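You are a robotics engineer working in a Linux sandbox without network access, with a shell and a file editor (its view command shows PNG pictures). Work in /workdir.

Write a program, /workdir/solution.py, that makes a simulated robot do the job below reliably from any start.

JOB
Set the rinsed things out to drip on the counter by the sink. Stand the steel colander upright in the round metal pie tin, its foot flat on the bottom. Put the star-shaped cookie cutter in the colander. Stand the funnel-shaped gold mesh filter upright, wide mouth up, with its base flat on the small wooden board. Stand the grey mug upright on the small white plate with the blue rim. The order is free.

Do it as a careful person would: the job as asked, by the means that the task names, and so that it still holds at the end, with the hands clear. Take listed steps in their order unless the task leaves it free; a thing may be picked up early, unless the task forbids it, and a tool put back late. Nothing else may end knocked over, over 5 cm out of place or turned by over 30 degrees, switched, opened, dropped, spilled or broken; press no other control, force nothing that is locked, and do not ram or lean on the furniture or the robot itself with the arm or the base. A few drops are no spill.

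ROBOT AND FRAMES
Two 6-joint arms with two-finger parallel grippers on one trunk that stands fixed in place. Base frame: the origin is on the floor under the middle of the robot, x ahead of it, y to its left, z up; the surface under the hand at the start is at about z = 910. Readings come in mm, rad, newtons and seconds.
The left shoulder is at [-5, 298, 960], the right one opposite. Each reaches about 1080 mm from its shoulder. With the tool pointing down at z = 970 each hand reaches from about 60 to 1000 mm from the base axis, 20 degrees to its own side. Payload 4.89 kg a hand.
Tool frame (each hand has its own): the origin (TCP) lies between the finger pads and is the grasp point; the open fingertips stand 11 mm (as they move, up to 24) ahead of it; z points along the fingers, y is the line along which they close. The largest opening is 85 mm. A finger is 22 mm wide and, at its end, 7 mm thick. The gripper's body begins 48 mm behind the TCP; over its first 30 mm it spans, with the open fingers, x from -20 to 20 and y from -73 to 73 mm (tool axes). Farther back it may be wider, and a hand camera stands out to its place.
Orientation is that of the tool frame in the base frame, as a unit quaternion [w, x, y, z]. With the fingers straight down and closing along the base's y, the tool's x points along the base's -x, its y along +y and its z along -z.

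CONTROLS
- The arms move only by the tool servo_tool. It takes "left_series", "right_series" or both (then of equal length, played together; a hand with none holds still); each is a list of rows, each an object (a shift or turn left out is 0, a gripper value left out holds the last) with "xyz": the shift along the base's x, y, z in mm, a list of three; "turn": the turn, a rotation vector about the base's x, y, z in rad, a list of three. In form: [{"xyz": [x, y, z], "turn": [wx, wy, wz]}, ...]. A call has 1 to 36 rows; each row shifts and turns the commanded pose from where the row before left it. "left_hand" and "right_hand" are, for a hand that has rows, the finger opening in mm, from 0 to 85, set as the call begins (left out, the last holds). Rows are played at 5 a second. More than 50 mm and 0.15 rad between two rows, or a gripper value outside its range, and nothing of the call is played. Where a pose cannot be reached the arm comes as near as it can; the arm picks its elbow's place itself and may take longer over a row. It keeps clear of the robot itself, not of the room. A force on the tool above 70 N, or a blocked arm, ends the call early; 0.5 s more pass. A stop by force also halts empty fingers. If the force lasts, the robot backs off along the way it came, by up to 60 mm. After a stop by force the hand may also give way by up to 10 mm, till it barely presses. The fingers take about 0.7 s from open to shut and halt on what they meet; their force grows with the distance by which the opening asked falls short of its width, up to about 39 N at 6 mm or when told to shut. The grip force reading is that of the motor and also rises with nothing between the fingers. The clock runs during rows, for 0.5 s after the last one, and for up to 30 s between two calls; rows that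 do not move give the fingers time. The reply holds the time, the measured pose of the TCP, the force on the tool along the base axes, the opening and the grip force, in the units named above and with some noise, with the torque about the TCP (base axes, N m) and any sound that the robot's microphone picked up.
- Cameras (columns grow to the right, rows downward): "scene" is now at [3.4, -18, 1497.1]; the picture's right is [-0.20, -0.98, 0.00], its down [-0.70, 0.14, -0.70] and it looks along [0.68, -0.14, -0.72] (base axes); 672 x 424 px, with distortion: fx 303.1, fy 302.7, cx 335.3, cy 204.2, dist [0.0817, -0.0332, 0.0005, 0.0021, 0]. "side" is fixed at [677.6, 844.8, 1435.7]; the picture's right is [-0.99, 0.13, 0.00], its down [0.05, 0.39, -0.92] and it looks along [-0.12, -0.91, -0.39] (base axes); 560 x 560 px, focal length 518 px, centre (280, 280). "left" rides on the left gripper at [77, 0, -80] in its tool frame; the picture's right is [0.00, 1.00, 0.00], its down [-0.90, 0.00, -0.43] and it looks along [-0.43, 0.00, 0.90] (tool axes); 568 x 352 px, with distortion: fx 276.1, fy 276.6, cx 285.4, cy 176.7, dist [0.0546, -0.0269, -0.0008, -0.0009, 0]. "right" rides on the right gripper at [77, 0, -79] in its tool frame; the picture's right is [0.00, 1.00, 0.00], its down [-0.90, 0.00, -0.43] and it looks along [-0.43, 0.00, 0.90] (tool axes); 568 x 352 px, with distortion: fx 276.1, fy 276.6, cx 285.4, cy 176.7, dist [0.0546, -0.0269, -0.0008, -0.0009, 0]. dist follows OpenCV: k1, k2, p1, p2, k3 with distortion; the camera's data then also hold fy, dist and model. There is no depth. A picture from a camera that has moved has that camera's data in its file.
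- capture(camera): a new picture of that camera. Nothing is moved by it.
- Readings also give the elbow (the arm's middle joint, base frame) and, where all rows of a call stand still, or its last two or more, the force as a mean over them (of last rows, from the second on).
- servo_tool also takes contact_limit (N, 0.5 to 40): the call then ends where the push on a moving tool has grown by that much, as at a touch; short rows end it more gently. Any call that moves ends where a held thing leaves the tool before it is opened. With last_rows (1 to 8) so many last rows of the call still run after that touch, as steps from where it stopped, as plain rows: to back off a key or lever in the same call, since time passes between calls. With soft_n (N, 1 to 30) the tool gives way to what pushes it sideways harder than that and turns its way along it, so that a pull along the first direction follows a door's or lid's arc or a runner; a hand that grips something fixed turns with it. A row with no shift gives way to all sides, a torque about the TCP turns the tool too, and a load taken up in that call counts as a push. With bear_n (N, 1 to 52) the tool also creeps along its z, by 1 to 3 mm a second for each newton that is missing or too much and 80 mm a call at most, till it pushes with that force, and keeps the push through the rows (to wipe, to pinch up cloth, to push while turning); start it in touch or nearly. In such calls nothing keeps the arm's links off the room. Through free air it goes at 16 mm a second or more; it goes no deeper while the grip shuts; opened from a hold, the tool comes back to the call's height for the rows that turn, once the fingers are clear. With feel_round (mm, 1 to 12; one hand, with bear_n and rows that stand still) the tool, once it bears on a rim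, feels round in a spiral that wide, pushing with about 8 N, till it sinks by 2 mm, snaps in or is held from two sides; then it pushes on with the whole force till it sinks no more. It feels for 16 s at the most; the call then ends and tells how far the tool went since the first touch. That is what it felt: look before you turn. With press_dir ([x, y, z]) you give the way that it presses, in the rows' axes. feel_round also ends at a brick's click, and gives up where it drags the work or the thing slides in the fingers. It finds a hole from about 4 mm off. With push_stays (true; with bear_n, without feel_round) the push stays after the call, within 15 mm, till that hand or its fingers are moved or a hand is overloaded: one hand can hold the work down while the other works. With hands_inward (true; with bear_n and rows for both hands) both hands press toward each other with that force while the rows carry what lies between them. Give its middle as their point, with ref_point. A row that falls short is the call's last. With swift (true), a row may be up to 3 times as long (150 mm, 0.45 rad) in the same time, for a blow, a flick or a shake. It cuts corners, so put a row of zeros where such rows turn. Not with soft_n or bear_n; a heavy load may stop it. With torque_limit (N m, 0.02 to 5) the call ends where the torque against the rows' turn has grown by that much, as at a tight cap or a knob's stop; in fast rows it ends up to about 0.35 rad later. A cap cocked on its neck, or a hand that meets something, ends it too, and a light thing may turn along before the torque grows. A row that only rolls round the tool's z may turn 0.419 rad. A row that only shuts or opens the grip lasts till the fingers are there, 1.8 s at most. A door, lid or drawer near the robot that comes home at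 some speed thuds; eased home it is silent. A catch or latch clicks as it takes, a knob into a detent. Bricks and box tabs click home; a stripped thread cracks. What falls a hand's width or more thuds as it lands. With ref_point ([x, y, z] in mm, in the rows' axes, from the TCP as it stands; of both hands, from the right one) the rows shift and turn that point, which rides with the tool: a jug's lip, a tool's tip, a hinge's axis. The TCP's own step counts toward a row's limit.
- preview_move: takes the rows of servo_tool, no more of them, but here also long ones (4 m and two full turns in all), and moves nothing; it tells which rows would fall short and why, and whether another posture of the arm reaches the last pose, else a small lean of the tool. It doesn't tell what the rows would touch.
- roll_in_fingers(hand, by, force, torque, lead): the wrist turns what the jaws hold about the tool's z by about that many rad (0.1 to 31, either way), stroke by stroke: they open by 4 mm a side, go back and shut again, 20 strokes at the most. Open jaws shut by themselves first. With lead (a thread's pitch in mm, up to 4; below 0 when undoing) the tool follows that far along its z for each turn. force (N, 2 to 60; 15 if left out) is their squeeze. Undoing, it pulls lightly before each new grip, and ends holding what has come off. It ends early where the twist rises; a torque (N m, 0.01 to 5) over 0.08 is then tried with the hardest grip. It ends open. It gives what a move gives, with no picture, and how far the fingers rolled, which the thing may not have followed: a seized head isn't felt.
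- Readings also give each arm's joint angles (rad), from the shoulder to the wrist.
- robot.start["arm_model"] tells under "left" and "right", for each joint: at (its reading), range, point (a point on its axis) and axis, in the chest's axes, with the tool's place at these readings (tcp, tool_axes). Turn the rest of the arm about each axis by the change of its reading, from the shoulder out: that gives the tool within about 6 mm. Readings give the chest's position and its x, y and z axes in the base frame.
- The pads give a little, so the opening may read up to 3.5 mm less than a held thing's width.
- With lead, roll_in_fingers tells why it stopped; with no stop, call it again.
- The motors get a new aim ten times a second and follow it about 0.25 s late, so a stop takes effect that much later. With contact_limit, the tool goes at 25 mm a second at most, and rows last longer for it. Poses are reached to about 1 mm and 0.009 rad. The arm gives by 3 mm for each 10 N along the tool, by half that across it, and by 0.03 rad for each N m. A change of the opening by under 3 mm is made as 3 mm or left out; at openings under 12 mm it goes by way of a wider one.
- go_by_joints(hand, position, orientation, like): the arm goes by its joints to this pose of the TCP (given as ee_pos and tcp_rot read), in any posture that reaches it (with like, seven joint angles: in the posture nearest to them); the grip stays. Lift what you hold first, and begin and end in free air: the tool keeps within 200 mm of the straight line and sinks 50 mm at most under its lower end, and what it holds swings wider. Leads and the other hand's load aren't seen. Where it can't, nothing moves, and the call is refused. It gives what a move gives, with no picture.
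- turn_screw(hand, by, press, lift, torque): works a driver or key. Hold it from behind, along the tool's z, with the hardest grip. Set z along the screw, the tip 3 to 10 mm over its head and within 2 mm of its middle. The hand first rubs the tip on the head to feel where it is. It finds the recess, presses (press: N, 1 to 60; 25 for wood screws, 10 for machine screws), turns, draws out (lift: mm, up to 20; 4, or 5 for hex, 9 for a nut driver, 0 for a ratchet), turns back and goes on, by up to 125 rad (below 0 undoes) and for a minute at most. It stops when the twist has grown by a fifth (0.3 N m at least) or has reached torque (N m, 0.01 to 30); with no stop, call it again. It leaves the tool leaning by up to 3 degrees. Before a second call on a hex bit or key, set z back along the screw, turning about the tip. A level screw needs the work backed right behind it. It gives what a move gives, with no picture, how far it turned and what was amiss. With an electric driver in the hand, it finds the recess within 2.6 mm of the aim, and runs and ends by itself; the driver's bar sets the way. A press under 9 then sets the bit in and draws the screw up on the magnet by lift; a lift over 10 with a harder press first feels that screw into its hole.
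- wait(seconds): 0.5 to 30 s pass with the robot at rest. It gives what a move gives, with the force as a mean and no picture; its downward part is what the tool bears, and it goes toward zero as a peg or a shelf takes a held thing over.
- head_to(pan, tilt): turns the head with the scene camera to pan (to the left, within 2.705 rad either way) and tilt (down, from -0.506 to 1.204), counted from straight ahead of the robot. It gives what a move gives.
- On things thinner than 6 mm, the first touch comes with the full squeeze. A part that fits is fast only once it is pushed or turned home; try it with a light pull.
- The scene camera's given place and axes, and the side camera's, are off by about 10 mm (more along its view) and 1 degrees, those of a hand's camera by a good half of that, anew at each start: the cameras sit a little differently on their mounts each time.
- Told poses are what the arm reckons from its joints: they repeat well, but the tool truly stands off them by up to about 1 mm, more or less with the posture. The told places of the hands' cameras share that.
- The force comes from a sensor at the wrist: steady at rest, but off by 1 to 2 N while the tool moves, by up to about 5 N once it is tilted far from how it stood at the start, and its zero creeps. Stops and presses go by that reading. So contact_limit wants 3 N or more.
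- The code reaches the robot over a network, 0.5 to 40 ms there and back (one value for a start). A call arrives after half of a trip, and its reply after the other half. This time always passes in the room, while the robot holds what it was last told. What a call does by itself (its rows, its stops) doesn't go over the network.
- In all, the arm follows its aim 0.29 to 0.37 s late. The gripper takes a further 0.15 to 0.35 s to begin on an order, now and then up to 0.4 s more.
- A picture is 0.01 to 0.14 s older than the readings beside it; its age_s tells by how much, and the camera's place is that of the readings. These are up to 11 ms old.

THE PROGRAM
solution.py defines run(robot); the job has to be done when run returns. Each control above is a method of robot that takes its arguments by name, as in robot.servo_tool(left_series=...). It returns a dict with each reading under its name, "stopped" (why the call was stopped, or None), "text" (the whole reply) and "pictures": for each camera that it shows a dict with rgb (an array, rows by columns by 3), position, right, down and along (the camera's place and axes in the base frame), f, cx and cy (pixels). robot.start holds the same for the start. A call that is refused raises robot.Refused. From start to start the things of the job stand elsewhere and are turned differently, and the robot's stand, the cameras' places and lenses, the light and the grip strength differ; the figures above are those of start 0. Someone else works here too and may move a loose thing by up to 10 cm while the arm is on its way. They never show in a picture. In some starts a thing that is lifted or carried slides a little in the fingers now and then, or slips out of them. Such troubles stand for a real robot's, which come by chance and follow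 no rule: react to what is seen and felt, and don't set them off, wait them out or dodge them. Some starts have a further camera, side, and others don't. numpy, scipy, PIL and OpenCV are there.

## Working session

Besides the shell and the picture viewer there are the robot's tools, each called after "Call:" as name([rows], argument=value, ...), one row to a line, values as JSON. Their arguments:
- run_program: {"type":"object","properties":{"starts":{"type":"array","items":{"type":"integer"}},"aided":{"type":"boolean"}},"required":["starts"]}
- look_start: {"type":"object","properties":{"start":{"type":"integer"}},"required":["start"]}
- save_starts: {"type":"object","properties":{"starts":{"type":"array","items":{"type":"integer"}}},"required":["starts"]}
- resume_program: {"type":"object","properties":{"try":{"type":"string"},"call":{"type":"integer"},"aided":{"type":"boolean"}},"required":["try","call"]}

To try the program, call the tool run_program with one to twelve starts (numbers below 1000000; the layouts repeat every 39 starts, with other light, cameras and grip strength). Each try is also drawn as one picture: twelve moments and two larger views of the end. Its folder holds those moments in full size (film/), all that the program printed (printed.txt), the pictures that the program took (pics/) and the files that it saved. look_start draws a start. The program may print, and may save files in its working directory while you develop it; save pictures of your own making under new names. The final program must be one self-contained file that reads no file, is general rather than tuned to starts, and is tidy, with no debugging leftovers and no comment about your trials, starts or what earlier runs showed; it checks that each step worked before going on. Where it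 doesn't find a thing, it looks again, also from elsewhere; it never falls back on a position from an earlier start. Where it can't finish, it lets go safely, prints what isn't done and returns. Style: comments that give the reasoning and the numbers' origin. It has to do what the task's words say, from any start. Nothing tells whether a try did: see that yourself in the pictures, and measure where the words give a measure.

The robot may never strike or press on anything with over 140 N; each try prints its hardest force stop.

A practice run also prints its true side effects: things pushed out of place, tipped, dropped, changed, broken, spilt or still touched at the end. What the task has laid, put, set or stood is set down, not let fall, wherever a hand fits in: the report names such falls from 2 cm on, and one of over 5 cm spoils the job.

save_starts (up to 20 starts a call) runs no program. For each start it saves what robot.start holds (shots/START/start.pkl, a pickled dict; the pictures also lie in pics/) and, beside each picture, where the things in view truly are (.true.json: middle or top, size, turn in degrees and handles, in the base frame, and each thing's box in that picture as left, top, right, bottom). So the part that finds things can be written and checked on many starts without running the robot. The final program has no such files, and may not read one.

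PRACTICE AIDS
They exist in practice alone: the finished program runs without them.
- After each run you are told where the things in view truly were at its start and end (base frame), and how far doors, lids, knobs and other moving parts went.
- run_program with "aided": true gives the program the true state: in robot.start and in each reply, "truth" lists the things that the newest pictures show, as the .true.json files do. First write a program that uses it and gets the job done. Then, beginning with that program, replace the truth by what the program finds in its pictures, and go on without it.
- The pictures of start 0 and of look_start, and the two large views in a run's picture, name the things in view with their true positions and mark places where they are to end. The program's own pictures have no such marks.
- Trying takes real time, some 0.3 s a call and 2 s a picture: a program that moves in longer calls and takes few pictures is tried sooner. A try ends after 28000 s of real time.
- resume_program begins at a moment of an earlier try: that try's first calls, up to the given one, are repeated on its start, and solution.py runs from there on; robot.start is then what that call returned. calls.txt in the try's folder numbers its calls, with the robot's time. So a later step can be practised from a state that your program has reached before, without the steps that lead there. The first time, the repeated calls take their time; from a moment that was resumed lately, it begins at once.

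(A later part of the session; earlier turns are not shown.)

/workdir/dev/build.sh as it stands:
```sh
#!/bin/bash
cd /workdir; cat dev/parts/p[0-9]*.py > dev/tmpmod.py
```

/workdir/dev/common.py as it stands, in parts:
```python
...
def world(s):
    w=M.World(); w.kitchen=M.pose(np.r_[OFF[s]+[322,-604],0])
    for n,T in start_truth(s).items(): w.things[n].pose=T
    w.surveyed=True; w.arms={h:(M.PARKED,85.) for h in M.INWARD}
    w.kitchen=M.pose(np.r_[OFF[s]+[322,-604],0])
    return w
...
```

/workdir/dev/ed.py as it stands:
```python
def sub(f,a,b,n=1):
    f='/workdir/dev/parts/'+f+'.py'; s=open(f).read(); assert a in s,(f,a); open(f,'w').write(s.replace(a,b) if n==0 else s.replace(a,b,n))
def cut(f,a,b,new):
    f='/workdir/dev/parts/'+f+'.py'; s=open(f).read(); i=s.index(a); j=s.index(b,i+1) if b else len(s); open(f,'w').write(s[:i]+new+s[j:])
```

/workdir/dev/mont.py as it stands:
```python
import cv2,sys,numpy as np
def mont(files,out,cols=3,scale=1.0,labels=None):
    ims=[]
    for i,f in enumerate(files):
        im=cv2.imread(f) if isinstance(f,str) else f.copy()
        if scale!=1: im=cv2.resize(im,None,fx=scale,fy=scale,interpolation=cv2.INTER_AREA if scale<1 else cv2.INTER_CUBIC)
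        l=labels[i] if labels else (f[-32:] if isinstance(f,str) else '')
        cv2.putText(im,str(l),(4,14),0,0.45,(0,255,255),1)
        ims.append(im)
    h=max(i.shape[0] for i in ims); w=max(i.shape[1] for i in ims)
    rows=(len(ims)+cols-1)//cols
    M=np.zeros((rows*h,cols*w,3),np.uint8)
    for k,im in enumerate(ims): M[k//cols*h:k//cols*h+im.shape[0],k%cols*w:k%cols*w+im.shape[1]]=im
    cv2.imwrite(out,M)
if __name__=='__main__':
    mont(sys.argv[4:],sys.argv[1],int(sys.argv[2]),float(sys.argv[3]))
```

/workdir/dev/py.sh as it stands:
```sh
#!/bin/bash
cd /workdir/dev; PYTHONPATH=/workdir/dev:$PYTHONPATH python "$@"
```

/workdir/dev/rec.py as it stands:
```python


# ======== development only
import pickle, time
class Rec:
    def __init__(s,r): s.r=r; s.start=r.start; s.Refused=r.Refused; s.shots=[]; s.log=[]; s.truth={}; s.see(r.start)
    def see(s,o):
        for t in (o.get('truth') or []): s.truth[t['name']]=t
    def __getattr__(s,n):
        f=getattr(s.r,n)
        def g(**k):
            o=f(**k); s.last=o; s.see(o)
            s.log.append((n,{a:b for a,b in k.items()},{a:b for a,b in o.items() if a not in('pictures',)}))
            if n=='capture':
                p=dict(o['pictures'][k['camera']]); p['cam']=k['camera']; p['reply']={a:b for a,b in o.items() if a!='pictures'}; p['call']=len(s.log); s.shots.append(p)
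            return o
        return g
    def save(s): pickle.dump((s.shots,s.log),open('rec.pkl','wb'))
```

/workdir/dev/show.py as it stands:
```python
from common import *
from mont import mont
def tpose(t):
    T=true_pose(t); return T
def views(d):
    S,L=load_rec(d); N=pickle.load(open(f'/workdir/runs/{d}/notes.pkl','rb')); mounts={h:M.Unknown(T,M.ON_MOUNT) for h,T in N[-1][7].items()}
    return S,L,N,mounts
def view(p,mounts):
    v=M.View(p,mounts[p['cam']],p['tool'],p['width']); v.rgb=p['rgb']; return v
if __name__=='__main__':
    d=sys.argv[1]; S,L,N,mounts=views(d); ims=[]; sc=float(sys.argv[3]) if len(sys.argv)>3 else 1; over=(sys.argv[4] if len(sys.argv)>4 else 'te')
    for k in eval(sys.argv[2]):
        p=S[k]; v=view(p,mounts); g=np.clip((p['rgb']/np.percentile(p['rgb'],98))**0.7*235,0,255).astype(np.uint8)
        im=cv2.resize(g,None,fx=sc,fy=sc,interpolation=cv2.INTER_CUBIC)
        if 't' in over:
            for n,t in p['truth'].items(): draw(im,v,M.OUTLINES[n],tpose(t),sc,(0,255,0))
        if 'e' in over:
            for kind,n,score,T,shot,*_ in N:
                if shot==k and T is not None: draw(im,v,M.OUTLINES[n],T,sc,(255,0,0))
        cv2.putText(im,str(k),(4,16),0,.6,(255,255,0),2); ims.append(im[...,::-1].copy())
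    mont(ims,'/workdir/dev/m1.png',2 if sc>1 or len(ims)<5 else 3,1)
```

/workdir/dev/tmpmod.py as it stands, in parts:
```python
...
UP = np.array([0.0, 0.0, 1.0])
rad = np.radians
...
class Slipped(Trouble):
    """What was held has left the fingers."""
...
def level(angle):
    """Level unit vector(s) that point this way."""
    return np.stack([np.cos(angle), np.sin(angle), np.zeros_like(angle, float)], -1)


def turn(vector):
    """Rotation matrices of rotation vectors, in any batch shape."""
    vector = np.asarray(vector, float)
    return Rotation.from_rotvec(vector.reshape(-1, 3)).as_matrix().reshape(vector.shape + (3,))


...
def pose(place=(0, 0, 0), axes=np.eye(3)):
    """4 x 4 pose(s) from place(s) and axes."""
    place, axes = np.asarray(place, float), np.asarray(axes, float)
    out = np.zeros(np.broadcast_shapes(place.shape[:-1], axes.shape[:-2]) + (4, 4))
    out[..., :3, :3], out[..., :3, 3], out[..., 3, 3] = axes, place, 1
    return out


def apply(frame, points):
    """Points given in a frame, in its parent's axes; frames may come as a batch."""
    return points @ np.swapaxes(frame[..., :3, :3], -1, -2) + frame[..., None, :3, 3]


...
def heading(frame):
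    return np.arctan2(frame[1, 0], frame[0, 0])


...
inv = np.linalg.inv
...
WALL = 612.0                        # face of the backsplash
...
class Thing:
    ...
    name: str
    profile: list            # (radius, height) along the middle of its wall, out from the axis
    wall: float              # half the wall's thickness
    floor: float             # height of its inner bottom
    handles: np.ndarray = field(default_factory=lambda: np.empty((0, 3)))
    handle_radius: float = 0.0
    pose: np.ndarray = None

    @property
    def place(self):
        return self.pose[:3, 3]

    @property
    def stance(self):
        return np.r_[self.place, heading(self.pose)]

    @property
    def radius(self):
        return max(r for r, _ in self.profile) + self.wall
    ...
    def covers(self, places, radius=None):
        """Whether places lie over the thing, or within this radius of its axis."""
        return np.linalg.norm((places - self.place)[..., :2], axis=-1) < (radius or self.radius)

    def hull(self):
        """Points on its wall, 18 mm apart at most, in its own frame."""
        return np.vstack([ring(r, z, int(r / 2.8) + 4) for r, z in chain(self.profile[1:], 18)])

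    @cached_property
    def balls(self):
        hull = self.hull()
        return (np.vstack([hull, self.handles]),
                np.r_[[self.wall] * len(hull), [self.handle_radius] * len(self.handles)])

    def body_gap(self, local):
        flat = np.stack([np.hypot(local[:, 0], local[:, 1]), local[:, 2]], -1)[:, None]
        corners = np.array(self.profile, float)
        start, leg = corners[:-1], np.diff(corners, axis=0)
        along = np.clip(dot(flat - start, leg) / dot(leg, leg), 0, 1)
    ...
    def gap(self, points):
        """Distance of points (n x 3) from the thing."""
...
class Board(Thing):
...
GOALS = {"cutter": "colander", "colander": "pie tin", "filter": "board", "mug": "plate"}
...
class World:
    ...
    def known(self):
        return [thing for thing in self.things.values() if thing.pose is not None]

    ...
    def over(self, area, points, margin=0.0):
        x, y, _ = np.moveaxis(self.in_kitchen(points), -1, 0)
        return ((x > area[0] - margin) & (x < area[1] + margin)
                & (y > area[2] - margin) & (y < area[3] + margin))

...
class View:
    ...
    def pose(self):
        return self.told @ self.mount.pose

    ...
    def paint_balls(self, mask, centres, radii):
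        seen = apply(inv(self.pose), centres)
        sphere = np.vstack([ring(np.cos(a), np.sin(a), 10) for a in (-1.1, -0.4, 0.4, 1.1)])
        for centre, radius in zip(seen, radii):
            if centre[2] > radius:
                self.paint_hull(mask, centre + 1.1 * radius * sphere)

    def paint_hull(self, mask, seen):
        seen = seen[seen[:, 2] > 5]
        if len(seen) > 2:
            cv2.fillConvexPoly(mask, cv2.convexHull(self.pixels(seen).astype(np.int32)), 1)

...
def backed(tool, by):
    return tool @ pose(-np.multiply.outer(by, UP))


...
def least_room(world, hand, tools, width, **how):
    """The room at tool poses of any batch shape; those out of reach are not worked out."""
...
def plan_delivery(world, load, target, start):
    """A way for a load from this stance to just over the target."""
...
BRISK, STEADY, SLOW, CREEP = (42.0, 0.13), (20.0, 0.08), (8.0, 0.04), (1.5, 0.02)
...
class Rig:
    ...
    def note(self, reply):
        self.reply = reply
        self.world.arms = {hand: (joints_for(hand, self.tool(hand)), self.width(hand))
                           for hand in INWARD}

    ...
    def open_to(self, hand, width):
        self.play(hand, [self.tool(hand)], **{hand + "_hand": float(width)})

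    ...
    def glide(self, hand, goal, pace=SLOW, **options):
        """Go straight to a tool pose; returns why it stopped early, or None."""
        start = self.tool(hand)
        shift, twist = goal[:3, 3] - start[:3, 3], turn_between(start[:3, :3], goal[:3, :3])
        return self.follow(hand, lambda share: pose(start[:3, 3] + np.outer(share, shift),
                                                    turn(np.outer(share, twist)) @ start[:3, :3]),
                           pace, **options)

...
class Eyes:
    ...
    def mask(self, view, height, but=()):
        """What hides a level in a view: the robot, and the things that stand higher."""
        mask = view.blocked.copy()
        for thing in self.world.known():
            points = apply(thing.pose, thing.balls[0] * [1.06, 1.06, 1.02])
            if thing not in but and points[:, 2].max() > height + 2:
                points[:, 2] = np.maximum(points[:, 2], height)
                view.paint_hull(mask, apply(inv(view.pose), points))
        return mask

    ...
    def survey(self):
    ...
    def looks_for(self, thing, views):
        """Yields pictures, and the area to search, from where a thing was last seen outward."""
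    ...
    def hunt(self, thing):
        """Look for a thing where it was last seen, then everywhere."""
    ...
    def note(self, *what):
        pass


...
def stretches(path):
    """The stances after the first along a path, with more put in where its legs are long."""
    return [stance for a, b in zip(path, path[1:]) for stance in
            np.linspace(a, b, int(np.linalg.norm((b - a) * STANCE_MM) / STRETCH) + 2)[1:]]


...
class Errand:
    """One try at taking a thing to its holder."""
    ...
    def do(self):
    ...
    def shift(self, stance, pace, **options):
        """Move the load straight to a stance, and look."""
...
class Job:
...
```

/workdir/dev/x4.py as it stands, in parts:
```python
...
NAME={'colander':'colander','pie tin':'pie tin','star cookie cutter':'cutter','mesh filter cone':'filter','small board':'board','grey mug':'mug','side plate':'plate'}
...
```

View /workdir/dev/m1.png

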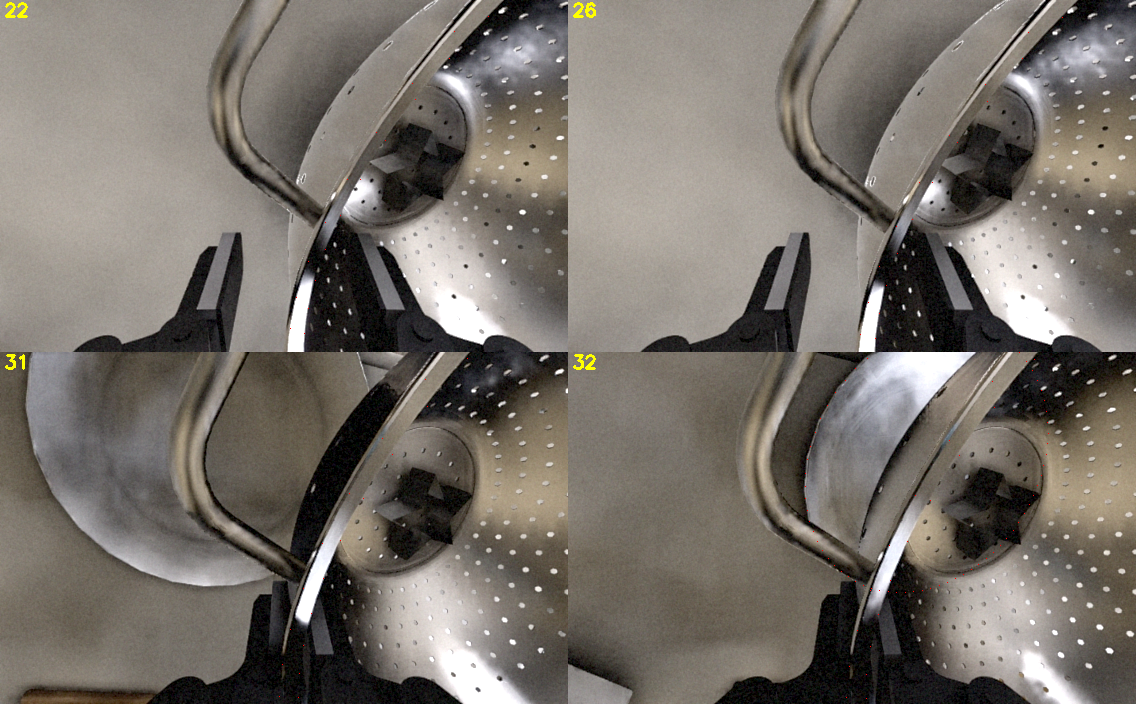

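```bash
cd /workdir/dev; cat > /tmp/e.py <<'E'
from ed import *
sub('p7_eyes','''            points = apply(thing.pose, thing.balls[0] * [1.06, 1.06, 1.02])
            if thing not in but and points[:, 2].max() > height + 2:
                points[:, 2] = np.maximum(points[:, 2], height)
                view.paint_hull(mask, apply(inv(view.pose), points))
''','''            points = apply(thing.pose, thing.hull * [1.06, 1.06, 1.02])
            if thing not in but and points[:, 2].max() > height + 2:
                points[:, 2] = np.maximum(points[:, 2], height)
                view.paint_hull(mask, apply(inv(view.pose), points))
                view.paint_balls(mask, apply(thing.pose, thing.handles), [8.0] * len(thing.handles))
''')
sub('p2_world','''    def hull(self):
        """Points''','''    @cached_property
    def hull(self):
        """Points''')
sub('p2_world','''        hull = self.hull()
        return (np.vstack([hull, self.handles]),
                np.r_[[self.wall] * len(hull), [self.handle_radius] * len(self.handles)])''','''        return (np.vstack([self.hull, self.handles]),
                np.r_[[self.wall] * len(self.hull), [self.handle_radius] * len(self.handles)])''')
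sub('p2_world','''    def hull(self):
        return np.array(list''','''    @property
    def hull(self):
        return np.array(list''')
sub('p0_head','''    return np.arctan2(frame[1, 0], frame[0, 0])''','''    """How a frame is turned about the vertical, once it is righted the shortest way."""
    return np.arctan2(frame[1, 0] - frame[0, 1], frame[0, 0] + frame[1, 1])''')
E
./py.sh /tmp/e.py
cat > x5.py <<'E'

# ======== practice harness: leave things askew
import hashlib
def spoil(self,rng,mode=None):
    th,tg,ld,rig=self.thing,self.target,self.load,self.rig
    path=plan_delivery(self.world,ld,tg,th.stance)
    legs=[np.linspace(a,b,int(np.linalg.norm((b-a)[:3])/3)+2) for a,b in zip(path,path[1:])]
    tumble=rng.random()<{'cutter':.35,'colander':.1,'filter':.45,'mug':.35}[th.name]
    if mode: tumble=mode=='tumble'
    ref=tg
    if th.name=='cutter' and rng.random()<.6:
        o=min((self.world.things[n] for n in('pie tin','board')),key=lambda o:o.gap(np.vstack(legs)[:,:3]*[1,1,0]+[0,0,920]).min())
        if o.gap(np.vstack(legs)[:,:3]*[1,1,0]+[0,0,920]).min()<5: ref=o
    d={'cutter':rng.uniform(40,125),'colander':rng.uniform(25,150),'mug':rng.uniform(22,105),'filter':0}[th.name]
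    e=rng.uniform(-10,12)
    if ref.name=='pie tin' and th.name=='cutter': d=rng.uniform(60,120)
    if tumble: ref=tg; d={'cutter':330,'colander':250,'mug':150,'filter':170}[th.name]
    def there(s):
        if ref.name=='board' and not tumble: return (np.abs((s[:3]-ref.place)@ref.pose[:3,:2])-Board.HALF[:2]).max()<e
        return np.linalg.norm((s[:3]-ref.place)[:2])<d
    cutp=[path[0]]
    for leg in legs:
        hit=[s for s in leg if there(s)]
        cutp.append(hit[0] if hit else leg[-1])
        if hit: break
    for s in stretches(cutp): self.shift(s,STEADY)
    tilt=0
    if tumble:
        best=None
        for tl in ({'cutter':[rng.uniform(60,95),55],'colander':[40,30],'mug':[62,50],'filter':[48,38]}[th.name]):
          for way in rng.permutation(np.arange(0,360,30)):
            T=[pose(th.place+np.array([0,0,th.foot*np.sin(rad(tl))*k*0.6]),turn(rad(tl)*k*level(rad(way)))@th.pose[:3,:3])@inv(ld.in_hand) for k in np.linspace(0,1,7)]
            r=least_room(self.world,ld.hand,np.array(T+[backed(T[-1],ld.grip.way_in)]),ld.grip.opening,load=ld,at=['x']).min()
            top=th.place+120*turn(rad(tl)*level(rad(way)))@UP*[1,1,0]
            ok=self.world.over((60,WALL-20,0,700),top) and min(o.gap((top*[1,1,0]+[0,0,925])[None])[0] for o in self.world.known() if o is not th)>35
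            if r>6 and ok and best is None: best=T; tilt=tl
        if best:
            for T in best[1:]: rig.glide(ld.hand,T,STEADY)
    print(f'harness: {th.name} ref {ref.name} d {d:.0f} e {e:.0f} tilt {tilt:.0f} z {th.place[2]:.0f}')
    rig.open_to(ld.hand,ld.grip.opening); rig.robot.wait(seconds=1.5)
    raise Slipped('dropped')
def work(self):
    rng=np.random.default_rng(int(abs(np.sum(self.rig.reply['left_ee_pos']))*10))
    self.eyes.survey(); r=self.rig.robot
    Errand.set_on_target=lambda e: spoil(e,rng)
    for name in ('cutter','colander','filter','mug'):
        th,tg=self.world.things[name],self.world.things[GOALS[name]]
        for _ in range(2):
          try: Errand(self.eyes,th,tg).do()
          except Slipped: 
            views=[]
            for view,area in self.eyes.looks_for(th,views):
                views.append(view); self.eyes.note('askew',th,len(views),th.pose)
                if len(views)==3: break
            t={NAME.get(n):v for n,v in r.truth.items()}[name]; print('  ->',t['centre'],t['tilt'],t['foot_top_z'],'pic',len(r.shots)-1)
            th.pose=pose(np.r_[t['centre'][:2],t['foot_top_z'][0]],th.pose[:3,:3]); break
          except Trouble as x: print(x); self.eyes.hunt(th); self.eyes.hunt(tg)
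Job.work=work
E
bash build.sh; cd ..; cat dev/tmpmod.py dev/rec.py dev/x4.py dev/x5.py > solution.py; python -c "import solution"
```

```text
(no output)
```

Call:
run_program(starts=[0,8,12,17,24,29,31,33], aided=true)

```text
start 0: the program ran to its end; ended at 389 s after 177 calls; force stops 0; side effects: grey mug was let fall 3 cm into its place; picture: runs/014_start0/film.png
truly, at the start (base frame, mm): mesh filter cone middle [720.0, -169.0, 945.0], turned -91.0 degrees; small board middle [754.0, -344.0, 916.0], turned 67.0 degrees; colander middle [445.0, -13.0, 972.0], turned 51.0 degrees; pie tin middle [490.0, -370.0, 927.0], turned -90.0 degrees; star cookie cutter middle [780.0, -504.0, 920.0], turned 143.0 degrees; grey mug middle [859.0, 283.0, 969.0], turned -103.0 degrees; side plate middle [792.0, 7.0, 918.0], turned -109.0 degrees
truly, at the end (base frame, mm): mesh filter cone middle [710.0, -177.0, 945.0], turned -91.0 degrees; small board middle [754.0, -344.0, 916.0], turned 67.0 degrees; colander middle [479.0, -276.0, 1006.0], turned 45.0 degrees; pie tin middle [488.0, -371.0, 927.0], turned -92.0 degrees; star cookie cutter middle [584.0, -252.0, 920.0], turned 0.0 degrees; grey mug middle [827.0, 114.0, 961.0], turned -112.0 degrees; side plate middle [792.0, 4.0, 918.0], turned -108.0 degrees; dishwasher dial middle [322.0, -385.0, 762.0], turned to -0.0 degrees (shut 0.0, open 210.0)
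truly, parts that move: dishwasher dial turns from 0 (shut) to 210 (open) degrees: -0 at the start, -0 to -0 on the way, -0 at the end; faucet spout turns from 0 (shut) to 95 (open) degrees: 0 at the start, 0 to 0 on the way, 0 at the end; cold tap turns from 0 (shut) to 80 (open) degrees: 0 at the start, 0 to 0 on the way, 0 at the end; hot tap turns from 0 (shut) to 80 (open) degrees: 0 at the start, 0 to 0 on the way, 0 at the end; sink light switch turns from -18 (shut) to 18 (open) degrees: -18 at the start, -18 to -18 on the way, -18 at the end; disposal switch turns from -18 (shut) to 18 (open) degrees: -18 at the start, -18 to -18 on the way, -18 at the end; dishwasher start button slides from 0 (shut) to 2 (open) mm: -0 at the start, -0 to -0 on the way, -0 at the end; microwave door turns from 0 (shut) to 100 (open) degrees: 0 at the start, 0 to 0 on the way, 0 at the end
harness: cutter ref colander d 330 e 5 tilt 77 z 994
  -> [584.0, -252.0, 920.0] 0 [910.0, 930.0] pic 17
harness: colander ref pie tin d 96 e 6 tilt 0 z 971
  -> [479.0, -276.0, 1006.0] 0 [944.0, 1069.0] pic 27
harness: filter ref board d 170 e 8 tilt 0 z 944
  -> [710.0, -177.0, 945.0] 0 [910.0, 979.0] pic 36
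harness: mug ref plate d 150 e 4 tilt 0 z 945
the left arm would come too near the furniture
no hand has room to take the mug to the plate
stopped: the mug is nowhere to be seen
not done: the cutter is not known to be on the colander
not done: the colander is not known to be on the pie tin
not done: the filter is not known to be on the board
not done: the mug is not known to be on the plate

start 8: the program ran to its end; ended at 230 s after 122 calls; force stops 0; side effects: colander was let fall 4 cm into its place; picture: runs/014_start8/film.png
truly, at the start (base frame, mm): mesh filter cone middle [762.0, -161.0, 945.0], turned -2.0 degrees; small board middle [743.0, -375.0, 916.0], turned -60.0 degrees; colander middle [465.0, 43.0, 972.0], turned -96.0 degrees; pie tin middle [424.0, -275.0, 927.0], turned 86.0 degrees; star cookie cutter middle [679.0, -546.0, 920.0], turned -85.0 degrees; grey mug middle [827.0, 207.0, 969.0], turned -95.0 degrees; side plate middle [787.0, 21.0, 918.0], turned 163.0 degrees
truly, at the end (base frame, mm): mesh filter cone middle [748.0, -309.0, 957.0], turned -9.0 degrees; small board middle [743.0, -375.0, 916.0], turned -60.0 degrees; colander middle [470.0, -120.0, 987.0], turned -50.0 degrees; pie tin middle [422.0, -294.0, 927.0], turned 86.0 degrees; star cookie cutter middle [558.0, -210.0, 932.0], turned 16.0 degrees; grey mug middle [830.0, 127.0, 960.0], turned -69.0 degrees; side plate middle [786.0, 20.0, 918.0], turned 162.0 degrees; dishwasher dial middle [322.0, -385.0, 762.0], turned to -0.0 degrees (shut 0.0, open 210.0)
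truly, parts that move: dishwasher dial turns from 0 (shut) to 210 (open) degrees: -0 at the start, -0 to -0 on the way, -0 at the end; faucet spout turns from 0 (shut) to 95 (open) degrees: 0 at the start, 0 to 0 on the way, 0 at the end; cold tap turns from 0 (shut) to 80 (open) degrees: 0 at the start, 0 to 0 on the way, 0 at the end; hot tap turns from 0 (shut) to 80 (open) degrees: 0 at the start, 0 to 0 on the way, 0 at the end; sink light switch turns from -18 (shut) to 18 (open) degrees: -18 at the start, -18 to -18 on the way, -18 at the end; disposal switch turns from -18 (shut) to 18 (open) degrees: -18 at the start, -18 to -18 on the way, -18 at the end; dishwasher start button slides from 0 (shut) to 2 (open) mm: -0 at the start, -0 to -0 on the way, -0 at the end; microwave door turns from 0 (shut) to 100 (open) degrees: 0 at the start, 0 to 0 on the way, 0 at the end
harness: cutter ref colander d 330 e -9 tilt 55 z 1037
  -> [558.0, -210.0, 932.0] 90 [893.0, 972.0] pic 17
harness: colander ref pie tin d 147 e 5 tilt 0 z 974
  -> [470.0, -123.0, 987.0] 16 [878.0, 1096.0] pic 26
harness: filter ref board d 0 e -2 tilt 0 z 943
  -> [748.0, -309.0, 957.0] 0 [922.0, 991.0] pic 36
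harness: mug ref plate d 150 e -5 tilt 0 z 948
  -> [830.0, 127.0, 960.0] 19 [892.0, 1027.0] pic 45
not done: the cutter is not known to be on the colander
not done: the colander is not known to be on the pie tin
not done: the filter is not known to be on the board
not done: the mug is not known to be on the plate

start 12: the program ran to its end; ended at 209 s after 111 calls; force stops 0; side effects: cutter star was dropped, not set down; star cookie cutter was let fall 7 cm into its place; picture: runs/014_start12/film.png
truly, at the start (base frame, mm): mesh filter cone middle [719.0, -152.0, 945.0], turned -8.0 degrees; small board middle [701.0, -446.0, 916.0], turned -89.0 degrees; colander middle [454.0, -87.0, 972.0], turned 176.0 degrees; pie tin middle [407.0, -359.0, 927.0], turned -6.0 degrees; star cookie cutter middle [511.0, -552.0, 920.0], turned -111.0 degrees; grey mug middle [844.0, 233.0, 969.0], turned 110.0 degrees; side plate middle [737.0, 44.0, 918.0], turned 11.0 degrees; glass cabinet right door middle [624.0, -421.0, 1677.0], turned to 0.0 degrees (shut 0.0, open 105.0)
truly, at the end (base frame, mm): 
truly, parts that move: glass cabinet right door turns from 0 (shut) to 105 (open) degrees: 0 at the start, 0 to 0 on the way, 0 at the end; dishwasher dial turns from 0 (shut) to 210 (open) degrees: -0 at the start, -0 to -0 on the way, -0 at the end; faucet spout turns from 0 (shut) to 95 (open) degrees: 0 at the start, 0 to 0 on the way, 0 at the end; cold tap turns from 0 (shut) to 80 (open) degrees: 0 at the start, 0 to 0 on the way, 0 at the end; hot tap turns from 0 (shut) to 80 (open) degrees: 0 at the start, 0 to 0 on the way, 0 at the end; sink light switch turns from -18 (shut) to 18 (open) degrees: -18 at the start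, -18 to -18 on the way, -18 at the end; disposal switch turns from -18 (shut) to 18 (open) degrees: -18 at the start, -18 to -18 on the way, -18 at the end; dishwasher start button slides from 0 (shut) to 2 (open) mm: -0 at the start, -0 to -0 on the way, -0 at the end
the cutter is not seen where it should be
harness: cutter ref pie tin d 112 e 9 tilt 0 z 987
  -> [441.0, -466.0, 997.0] 0 [987.0, 1007.0] pic 19
no hand has room to take the colander to the pie tin
no hand has room to take the colander to the pie tin
harness: filter ref board d 0 e -7 tilt 0 z 944
  -> [719.0, -152.0, 945.0] 0 [910.0, 979.0] pic 33
harness: mug ref plate d 150 e 12 tilt 0 z 947
  -> [844.0, 233.0, 969.0] 0 [921.0, 1016.0] pic 42
not done: the cutter is not known to be on the colander
not done: the colander is not known to be on the pie tin
not done: the filter is not known to be on the board
not done: the mug is not known to be on the plate

start 17: the program ran to its end; ended at 221 s after 124 calls; force stops 0; side effects: grey mug was let fall 3 cm into its place; picture: runs/014_start17/film.png
truly, at the start (base frame, mm): mesh filter cone middle [890.0, -407.0, 945.0], turned 76.0 degrees; small board middle [877.0, -729.0, 916.0], turned -36.0 degrees; colander middle [551.0, -279.0, 972.0], turned 120.0 degrees; pie tin middle [516.0, -602.0, 927.0], turned -174.0 degrees; star cookie cutter middle [697.0, -690.0, 920.0], turned -19.0 degrees; grey mug middle [944.0, 19.0, 969.0], turned 110.0 degrees; side plate middle [885.0, -201.0, 918.0], turned -94.0 degrees
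truly, at the end (base frame, mm): mesh filter cone middle [886.0, -566.0, 945.0], turned 80.0 degrees; small board middle [877.0, -729.0, 916.0], turned -37.0 degrees; colander middle [537.0, -599.0, 976.0], turned 143.0 degrees; pie tin middle [516.0, -602.0, 927.0], turned -173.0 degrees; star cookie cutter middle [646.0, -610.0, 920.0], turned 127.0 degrees; grey mug middle [895.0, -173.0, 965.0], turned 111.0 degrees; side plate middle [885.0, -201.0, 918.0], turned -94.0 degrees; dishwasher start button middle [431.0, -200.0, 775.0], slid to -0.0 (shut 0.0, open 2.0); dishwasher dial middle [422.0, -585.0, 762.0], turned to -0.0 degrees (shut 0.0, open 210.0)
truly, parts that move: dishwasher start button slides from 0 (shut) to 2 (open) mm: -0 at the start, -0 to -0 on the way, -0 at the end; dishwasher dial turns from 0 (shut) to 210 (open) degrees: -0 at the start, -0 to -0 on the way, -0 at the end; faucet spout turns from 0 (shut) to 95 (open) degrees: 0 at the start, 0 to 0 on the way, 0 at the end; cold tap turns from 0 (shut) to 80 (open) degrees: 0 at the start, 0 to 0 on the way, 0 at the end; hot tap turns from 0 (shut) to 80 (open) degrees: 0 at the start, 0 to 0 on the way, 0 at the end; sink light switch turns from -18 (shut) to 18 (open) degrees: -18 at the start, -18 to -18 on the way, -18 at the end; disposal switch turns from -18 (shut) to 18 (open) degrees: -18 at the start, -18 to -18 on the way, -18 at the end; microwave door turns from 0 (shut) to 100 (open) degrees: 0 at the start, 0 to 0 on the way, 0 at the end
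harness: cutter ref colander d 330 e -7 tilt 0 z 1015
  -> [646.0, -610.0, 920.0] 180 [910.0, 930.0] pic 15
harness: colander ref pie tin d 89 e 3 tilt 0 z 972
  -> [519.0, -570.0, 991.0] 16 [879.0, 1102.0] pic 25
harness: filter ref board d 170 e 9 tilt 38 z 944
  -> [886.0, -566.0, 945.0] 0 [910.0, 979.0] pic 34
harness: mug ref plate d 33 e 8 tilt 0 z 949
  -> [895.0, -173.0, 965.0] 0 [917.0, 1013.0] pic 44
not done: the cutter is not known to be on the colander
not done: the colander is not known to be on the pie tin
not done: the filter is not known to be on the board
not done: the mug is not known to be on the plate

start 24: the program ran to its end; ended at 224 s after 133 calls; force stops 0; side effects: filter cone tipped; sink mug was dropped, not set down; grey mug was let fall 5 cm into its place; picture: runs/014_start24/film.png
truly, at the start (base frame, mm): mesh filter cone middle [721.0, -136.0, 945.0], turned 89.0 degrees; small board middle [761.0, -353.0, 916.0], turned 112.0 degrees; colander middle [477.0, -16.0, 972.0], turned -89.0 degrees; pie tin middle [418.0, -463.0, 927.0], turned -72.0 degrees; star cookie cutter middle [613.0, -541.0, 920.0], turned 60.0 degrees; grey mug middle [836.0, 289.0, 969.0], turned 81.0 degrees; side plate middle [731.0, 29.0, 918.0], turned -6.0 degrees; glass cabinet right door middle [624.0, -421.0, 1677.0], turned to 0.0 degrees (shut 0.0, open 105.0)
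truly, at the end (base frame, mm): mesh filter cone middle [730.0, -153.0, 945.0], turned 155.0 degrees; small board middle [761.0, -353.0, 916.0], turned 112.0 degrees; colander middle [497.0, -321.0, 989.0], turned -75.0 degrees; pie tin middle [421.0, -470.0, 927.0], turned -64.0 degrees; star cookie cutter middle [572.0, -299.0, 920.0], turned 60.0 degrees; grey mug middle [779.0, 155.0, 962.0], turned 78.0 degrees; side plate middle [733.0, 32.0, 918.0], turned -4.0 degrees; dishwasher dial middle [322.0, -385.0, 762.0], turned to -0.0 degrees (shut 0.0, open 210.0)
truly, parts that move: glass cabinet right door turns from 0 (shut) to 105 (open) degrees: 0 at the start, 0 to 0 on the way, 0 at the end; dishwasher dial turns from 0 (shut) to 210 (open) degrees: -0 at the start, -0 to -0 on the way, -0 at the end; faucet spout turns from 0 (shut) to 95 (open) degrees: 0 at the start, 0 to 0 on the way, 0 at the end; cold tap turns from 0 (shut) to 80 (open) degrees: 0 at the start, 0 to 0 on the way, 0 at the end; hot tap turns from 0 (shut) to 80 (open) degrees: 0 at the start, 0 to 0 on the way, 0 at the end; sink light switch turns from -18 (shut) to 18 (open) degrees: -18 at the start, -18 to -18 on the way, -18 at the end; disposal switch turns from -18 (shut) to 18 (open) degrees: -18 at the start, -18 to -18 on the way, -18 at the end; dishwasher start button slides from 0 (shut) to 2 (open) mm: -0 at the start, -0 to -0 on the way, -0 at the end
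harness: cutter ref colander d 330 e 4 tilt 55 z 939
  -> [565.0, -303.0, 920.0] 0 [910.0, 930.0] pic 16
harness: colander ref pie tin d 109 e -1 tilt 0 z 973
  -> [497.0, -321.0, 989.0] 18 [870.0, 1107.0] pic 27
harness: filter ref board d 170 e 6 tilt 48 z 944
  -> [730.0, -153.0, 945.0] 65 [867.0, 1022.0] pic 36
harness: mug ref plate d 95 e 10 tilt 0 z 966
  -> [779.0, 155.0, 962.0] 18 [897.0, 1027.0] pic 46
not done: the cutter is not known to be on the colander
not done: the colander is not known to be on the pie tin
not done: the filter is not known to be on the board
not done: the mug is not known to be on the plate

start 29: the program ran to its end; ended at 213 s after 114 calls; force stops 0; side effects: grey mug was let fall 3 cm into its place; picture: runs/014_start29/film.png
truly, at the start (base frame, mm): mesh filter cone middle [828.0, -273.0, 945.0], turned 19.0 degrees; small board middle [833.0, -614.0, 916.0], turned 43.0 degrees; colander middle [594.0, -79.0, 972.0], turned -86.0 degrees; pie tin middle [564.0, -448.0, 927.0], turned 99.0 degrees; star cookie cutter middle [574.0, -634.0, 920.0], turned -8.0 degrees; grey mug middle [944.0, 122.0, 969.0], turned 110.0 degrees; side plate middle [839.0, -68.0, 918.0], turned 9.0 degrees
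truly, at the end (base frame, mm): mesh filter cone middle [759.0, -290.0, 945.0], turned 18.0 degrees; small board middle [833.0, -614.0, 916.0], turned 43.0 degrees; colander middle [576.0, -298.0, 991.0], turned -79.0 degrees; pie tin middle [563.0, -452.0, 927.0], turned 98.0 degrees; star cookie cutter middle [529.0, -586.0, 938.0], turned -10.0 degrees; grey mug middle [819.0, -20.0, 968.0], turned 100.0 degrees; side plate middle [839.0, -68.0, 918.0], turned 9.0 degrees; dishwasher dial middle [422.0, -485.0, 762.0], turned to -0.0 degrees (shut 0.0, open 210.0); dishwasher start button middle [431.0, -100.0, 775.0], slid to -0.0 (shut 0.0, open 2.0)
truly, parts that move: dishwasher dial turns from 0 (shut) to 210 (open) degrees: -0 at the start, -0 to -0 on the way, -0 at the end; dishwasher start button slides from 0 (shut) to 2 (open) mm: -0 at the start, -0 to -0 on the way, -0 at the end; faucet spout turns from 0 (shut) to 95 (open) degrees: 0 at the start, 0 to 0 on the way, 0 at the end; cold tap turns from 0 (shut) to 80 (open) degrees: 0 at the start, 0 to 0 on the way, 0 at the end; hot tap turns from 0 (shut) to 80 (open) degrees: 0 at the start, 0 to 0 on the way, 0 at the end; sink light switch turns from -18 (shut) to 18 (open) degrees: -18 at the start, -18 to -18 on the way, -18 at the end; disposal switch turns from -18 (shut) to 18 (open) degrees: -18 at the start, -18 to -18 on the way, -18 at the end; microwave door turns from 0 (shut) to 100 (open) degrees: 0 at the start, 0 to 0 on the way, 0 at the end
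harness: cutter ref pie tin d 106 e 8 tilt 0 z 973
  -> [529.0, -586.0, 938.0] 90 [910.0, 965.0] pic 16
harness: colander ref pie tin d 133 e 7 tilt 0 z 973
  -> [576.0, -298.0, 991.0] 21 [867.0, 1115.0] pic 26
the filter is not seen where it should be
the filter is not seen where it should be
harness: mug ref plate d 62 e -5 tilt 0 z 954
  -> [819.0, -20.0, 968.0] 3 [917.0, 1019.0] pic 43
not done: the cutter is not known to be on the colander
not done: the colander is not known to be on the pie tin
not done: the filter is not known to be on the board
not done: the mug is not known to be on the plate

start 31: the program ran to its end; ended at 284 s after 145 calls; force stops 0; side effects: filter cone tipped; colander was dropped, not set down; cutter star was dropped, not set down; colander was let fall 11 cm into its place; star cookie cutter was let fall 12 cm into its place; grey mug was let fall 3 cm into its place; picture: runs/014_start31/film.png
truly, at the start (base frame, mm): mesh filter cone middle [786.0, -186.0, 945.0], turned 28.0 degrees; small board middle [824.0, -419.0, 916.0], turned 163.0 degrees; colander middle [493.0, -35.0, 972.0], turned 122.0 degrees; pie tin middle [452.0, -389.0, 927.0], turned -6.0 degrees; star cookie cutter middle [671.0, -440.0, 920.0], turned -43.0 degrees; grey mug middle [894.0, 216.0, 969.0], turned 110.0 degrees; side plate middle [846.0, 16.0, 918.0], turned -165.0 degrees
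truly, at the end (base frame, mm): mesh filter cone middle [838.0, -242.0, 944.0], turned -2.0 degrees; small board middle [824.0, -419.0, 916.0], turned 163.0 degrees; colander middle [625.0, -421.0, 972.0], turned 178.0 degrees; pie tin middle [444.0, -388.0, 927.0], turned -6.0 degrees; star cookie cutter middle [650.0, -408.0, 942.0], turned 119.0 degrees; grey mug middle [841.0, 52.0, 965.0], turned 103.0 degrees; side plate middle [846.0, 16.0, 918.0], turned -165.0 degrees; dishwasher dial middle [372.0, -385.0, 762.0], turned to -0.0 degrees (shut 0.0, open 210.0)
truly, parts that move: dishwasher dial turns from 0 (shut) to 210 (open) degrees: -0 at the start, -0 to -0 on the way, -0 at the end; faucet spout turns from 0 (shut) to 95 (open) degrees: 0 at the start, 0 to 0 on the way, 0 at the end; cold tap turns from 0 (shut) to 80 (open) degrees: 0 at the start, 0 to 0 on the way, 0 at the end; hot tap turns from 0 (shut) to 80 (open) degrees: 0 at the start, 0 to 0 on the way, 0 at the end; sink light switch turns from -18 (shut) to 18 (open) degrees: -18 at the start, -18 to -18 on the way, -18 at the end; disposal switch turns from -18 (shut) to 18 (open) degrees: -18 at the start, -18 to -18 on the way, -18 at the end; dishwasher start button slides from 0 (shut) to 2 (open) mm: -0 at the start, -0 to -0 on the way, -0 at the end; microwave door turns from 0 (shut) to 100 (open) degrees: 0 at the start, 0 to 0 on the way, 0 at the end
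harness: cutter ref colander d 93 e -0 tilt 0 z 1064
  -> [531.0, -120.0, 1074.0] 6 [1061.0, 1087.0] pic 19
harness: colander ref pie tin d 148 e -2 tilt 0 z 1034
  -> [625.0, -421.0, 972.0] 0 [910.0, 1035.0] pic 32
the filter is not seen where it should be
harness: filter ref board d 0 e 6 tilt 0 z 943
  -> [838.0, -242.0, 944.0] 65 [861.0, 1028.0] pic 44
harness: mug ref plate d 46 e -0 tilt 0 z 948
  -> [841.0, 52.0, 965.0] 0 [917.0, 1013.0] pic 54
not done: the cutter is not known to be on the colander
not done: the colander is not known to be on the pie tin
not done: the filter is not known to be on the board
not done: the mug is not known to be on the plate

start 33: the program ran to its end; ended at 304 s after 164 calls; force stops 0; side effects: filter cone tipped; colander was dropped, not set down; cutter star was dropped, not set down; colander was let fall 6 cm into its place; star cookie cutter was let fall 13 cm into its place; picture: runs/014_start33/film.png
truly, at the start (base frame, mm): mesh filter cone middle [703.0, -271.0, 945.0], turned -73.0 degrees; small board middle [788.0, -474.0, 916.0], turned -69.0 degrees; colander middle [429.0, -75.0, 972.0], turned 73.0 degrees; pie tin middle [440.0, -397.0, 927.0], turned 1.0 degrees; star cookie cutter middle [556.0, -597.0, 920.0], turned -52.0 degrees; grey mug middle [852.0, 196.0, 969.0], turned -107.0 degrees; side plate middle [767.0, -8.0, 918.0], turned 163.0 degrees
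truly, at the end (base frame, mm): mesh filter cone middle [726.0, -281.0, 944.0], turned -8.0 degrees; small board middle [788.0, -474.0, 916.0], turned -69.0 degrees; colander middle [387.0, -104.0, 972.0], turned 85.0 degrees; pie tin middle [440.0, -397.0, 927.0], turned 1.0 degrees; star cookie cutter middle [378.0, -119.0, 942.0], turned -18.0 degrees; grey mug middle [814.0, 85.0, 962.0], turned -144.0 degrees; side plate middle [767.0, -8.0, 918.0], turned 163.0 degrees; dishwasher dial middle [322.0, -435.0, 762.0], turned to -0.0 degrees (shut 0.0, open 210.0)
truly, parts that move: dishwasher dial turns from 0 (shut) to 210 (open) degrees: -0 at the start, -0 to -0 on the way, -0 at the end; faucet spout turns from 0 (shut) to 95 (open) degrees: 0 at the start, 0 to 0 on the way, 0 at the end; cold tap turns from 0 (shut) to 80 (open) degrees: 0 at the start, 0 to 0 on the way, 0 at the end; hot tap turns from 0 (shut) to 80 (open) degrees: 0 at the start, 0 to 0 on the way, 0 at the end; sink light switch turns from -18 (shut) to 18 (open) degrees: -18 at the start, -18 to -18 on the way, -18 at the end; disposal switch turns from -18 (shut) to 18 (open) degrees: -18 at the start, -18 to -18 on the way, -18 at the end; dishwasher start button slides from 0 (shut) to 2 (open) mm: -0 at the start, -0 to -0 on the way, -0 at the end; microwave door turns from 0 (shut) to 100 (open) degrees: 0 at the start, 0 to 0 on the way, 0 at the end
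the right arm would come too near the furniture
harness: cutter ref colander d 46 e -4 tilt 0 z 1064
  -> [434.0, -82.0, 942.0] 0 [932.0, 952.0] pic 23
harness: colander ref pie tin d 250 e -4 tilt 40 z 972
  -> [387.0, -104.0, 972.0] 0 [910.0, 1035.0] pic 32
harness: filter ref board d 170 e -2 tilt 48 z 944
  -> [726.0, -281.0, 944.0] 65 [861.0, 1028.0] pic 41
harness: mug ref plate d 150 e 7 tilt 0 z 944
the left arm would come too near the furniture
stopped: the mug is nowhere to be seen
not done: the cutter is not known to be on the colander
not done: the colander is not known to be on the pie tin
not done: the filter is not known to be on the board
not done: the mug is not known to be on the plate
```

```bash
cd /workdir/dev; cat > t_multi.py <<'E'
from show import *
ims=[]; sc=float(sys.argv[2]) if len(sys.argv)>2 else .7
for d,ks in eval(sys.argv[1]):
    S,L,N,mounts=views(d)
    for k in ks:
        p=S[k]; g=np.clip((p['rgb']/np.percentile(p['rgb'],98))**0.7*235,0,255).astype(np.uint8)
        im=cv2.resize(g,None,fx=sc,fy=sc,interpolation=cv2.INTER_AREA); cv2.putText(im,f'{d[9:]}:{k}',(4,16),0,.6,(255,255,0),2); ims.append(im[...,::-1].copy())
mont(ims,'/workdir/dev/m1.png',int(sys.argv[3]) if len(sys.argv)>3 else 3,1)
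E
./py.sh t_multi.py "[('014_start8',[16,25,44]),('014_start17',[14,24]),('014_start24',[35,45]),('014_start29',[15,25,42]),('014_start12',[18]),('014_start31',[18])]" 0.8
```

```text
(no output)
```

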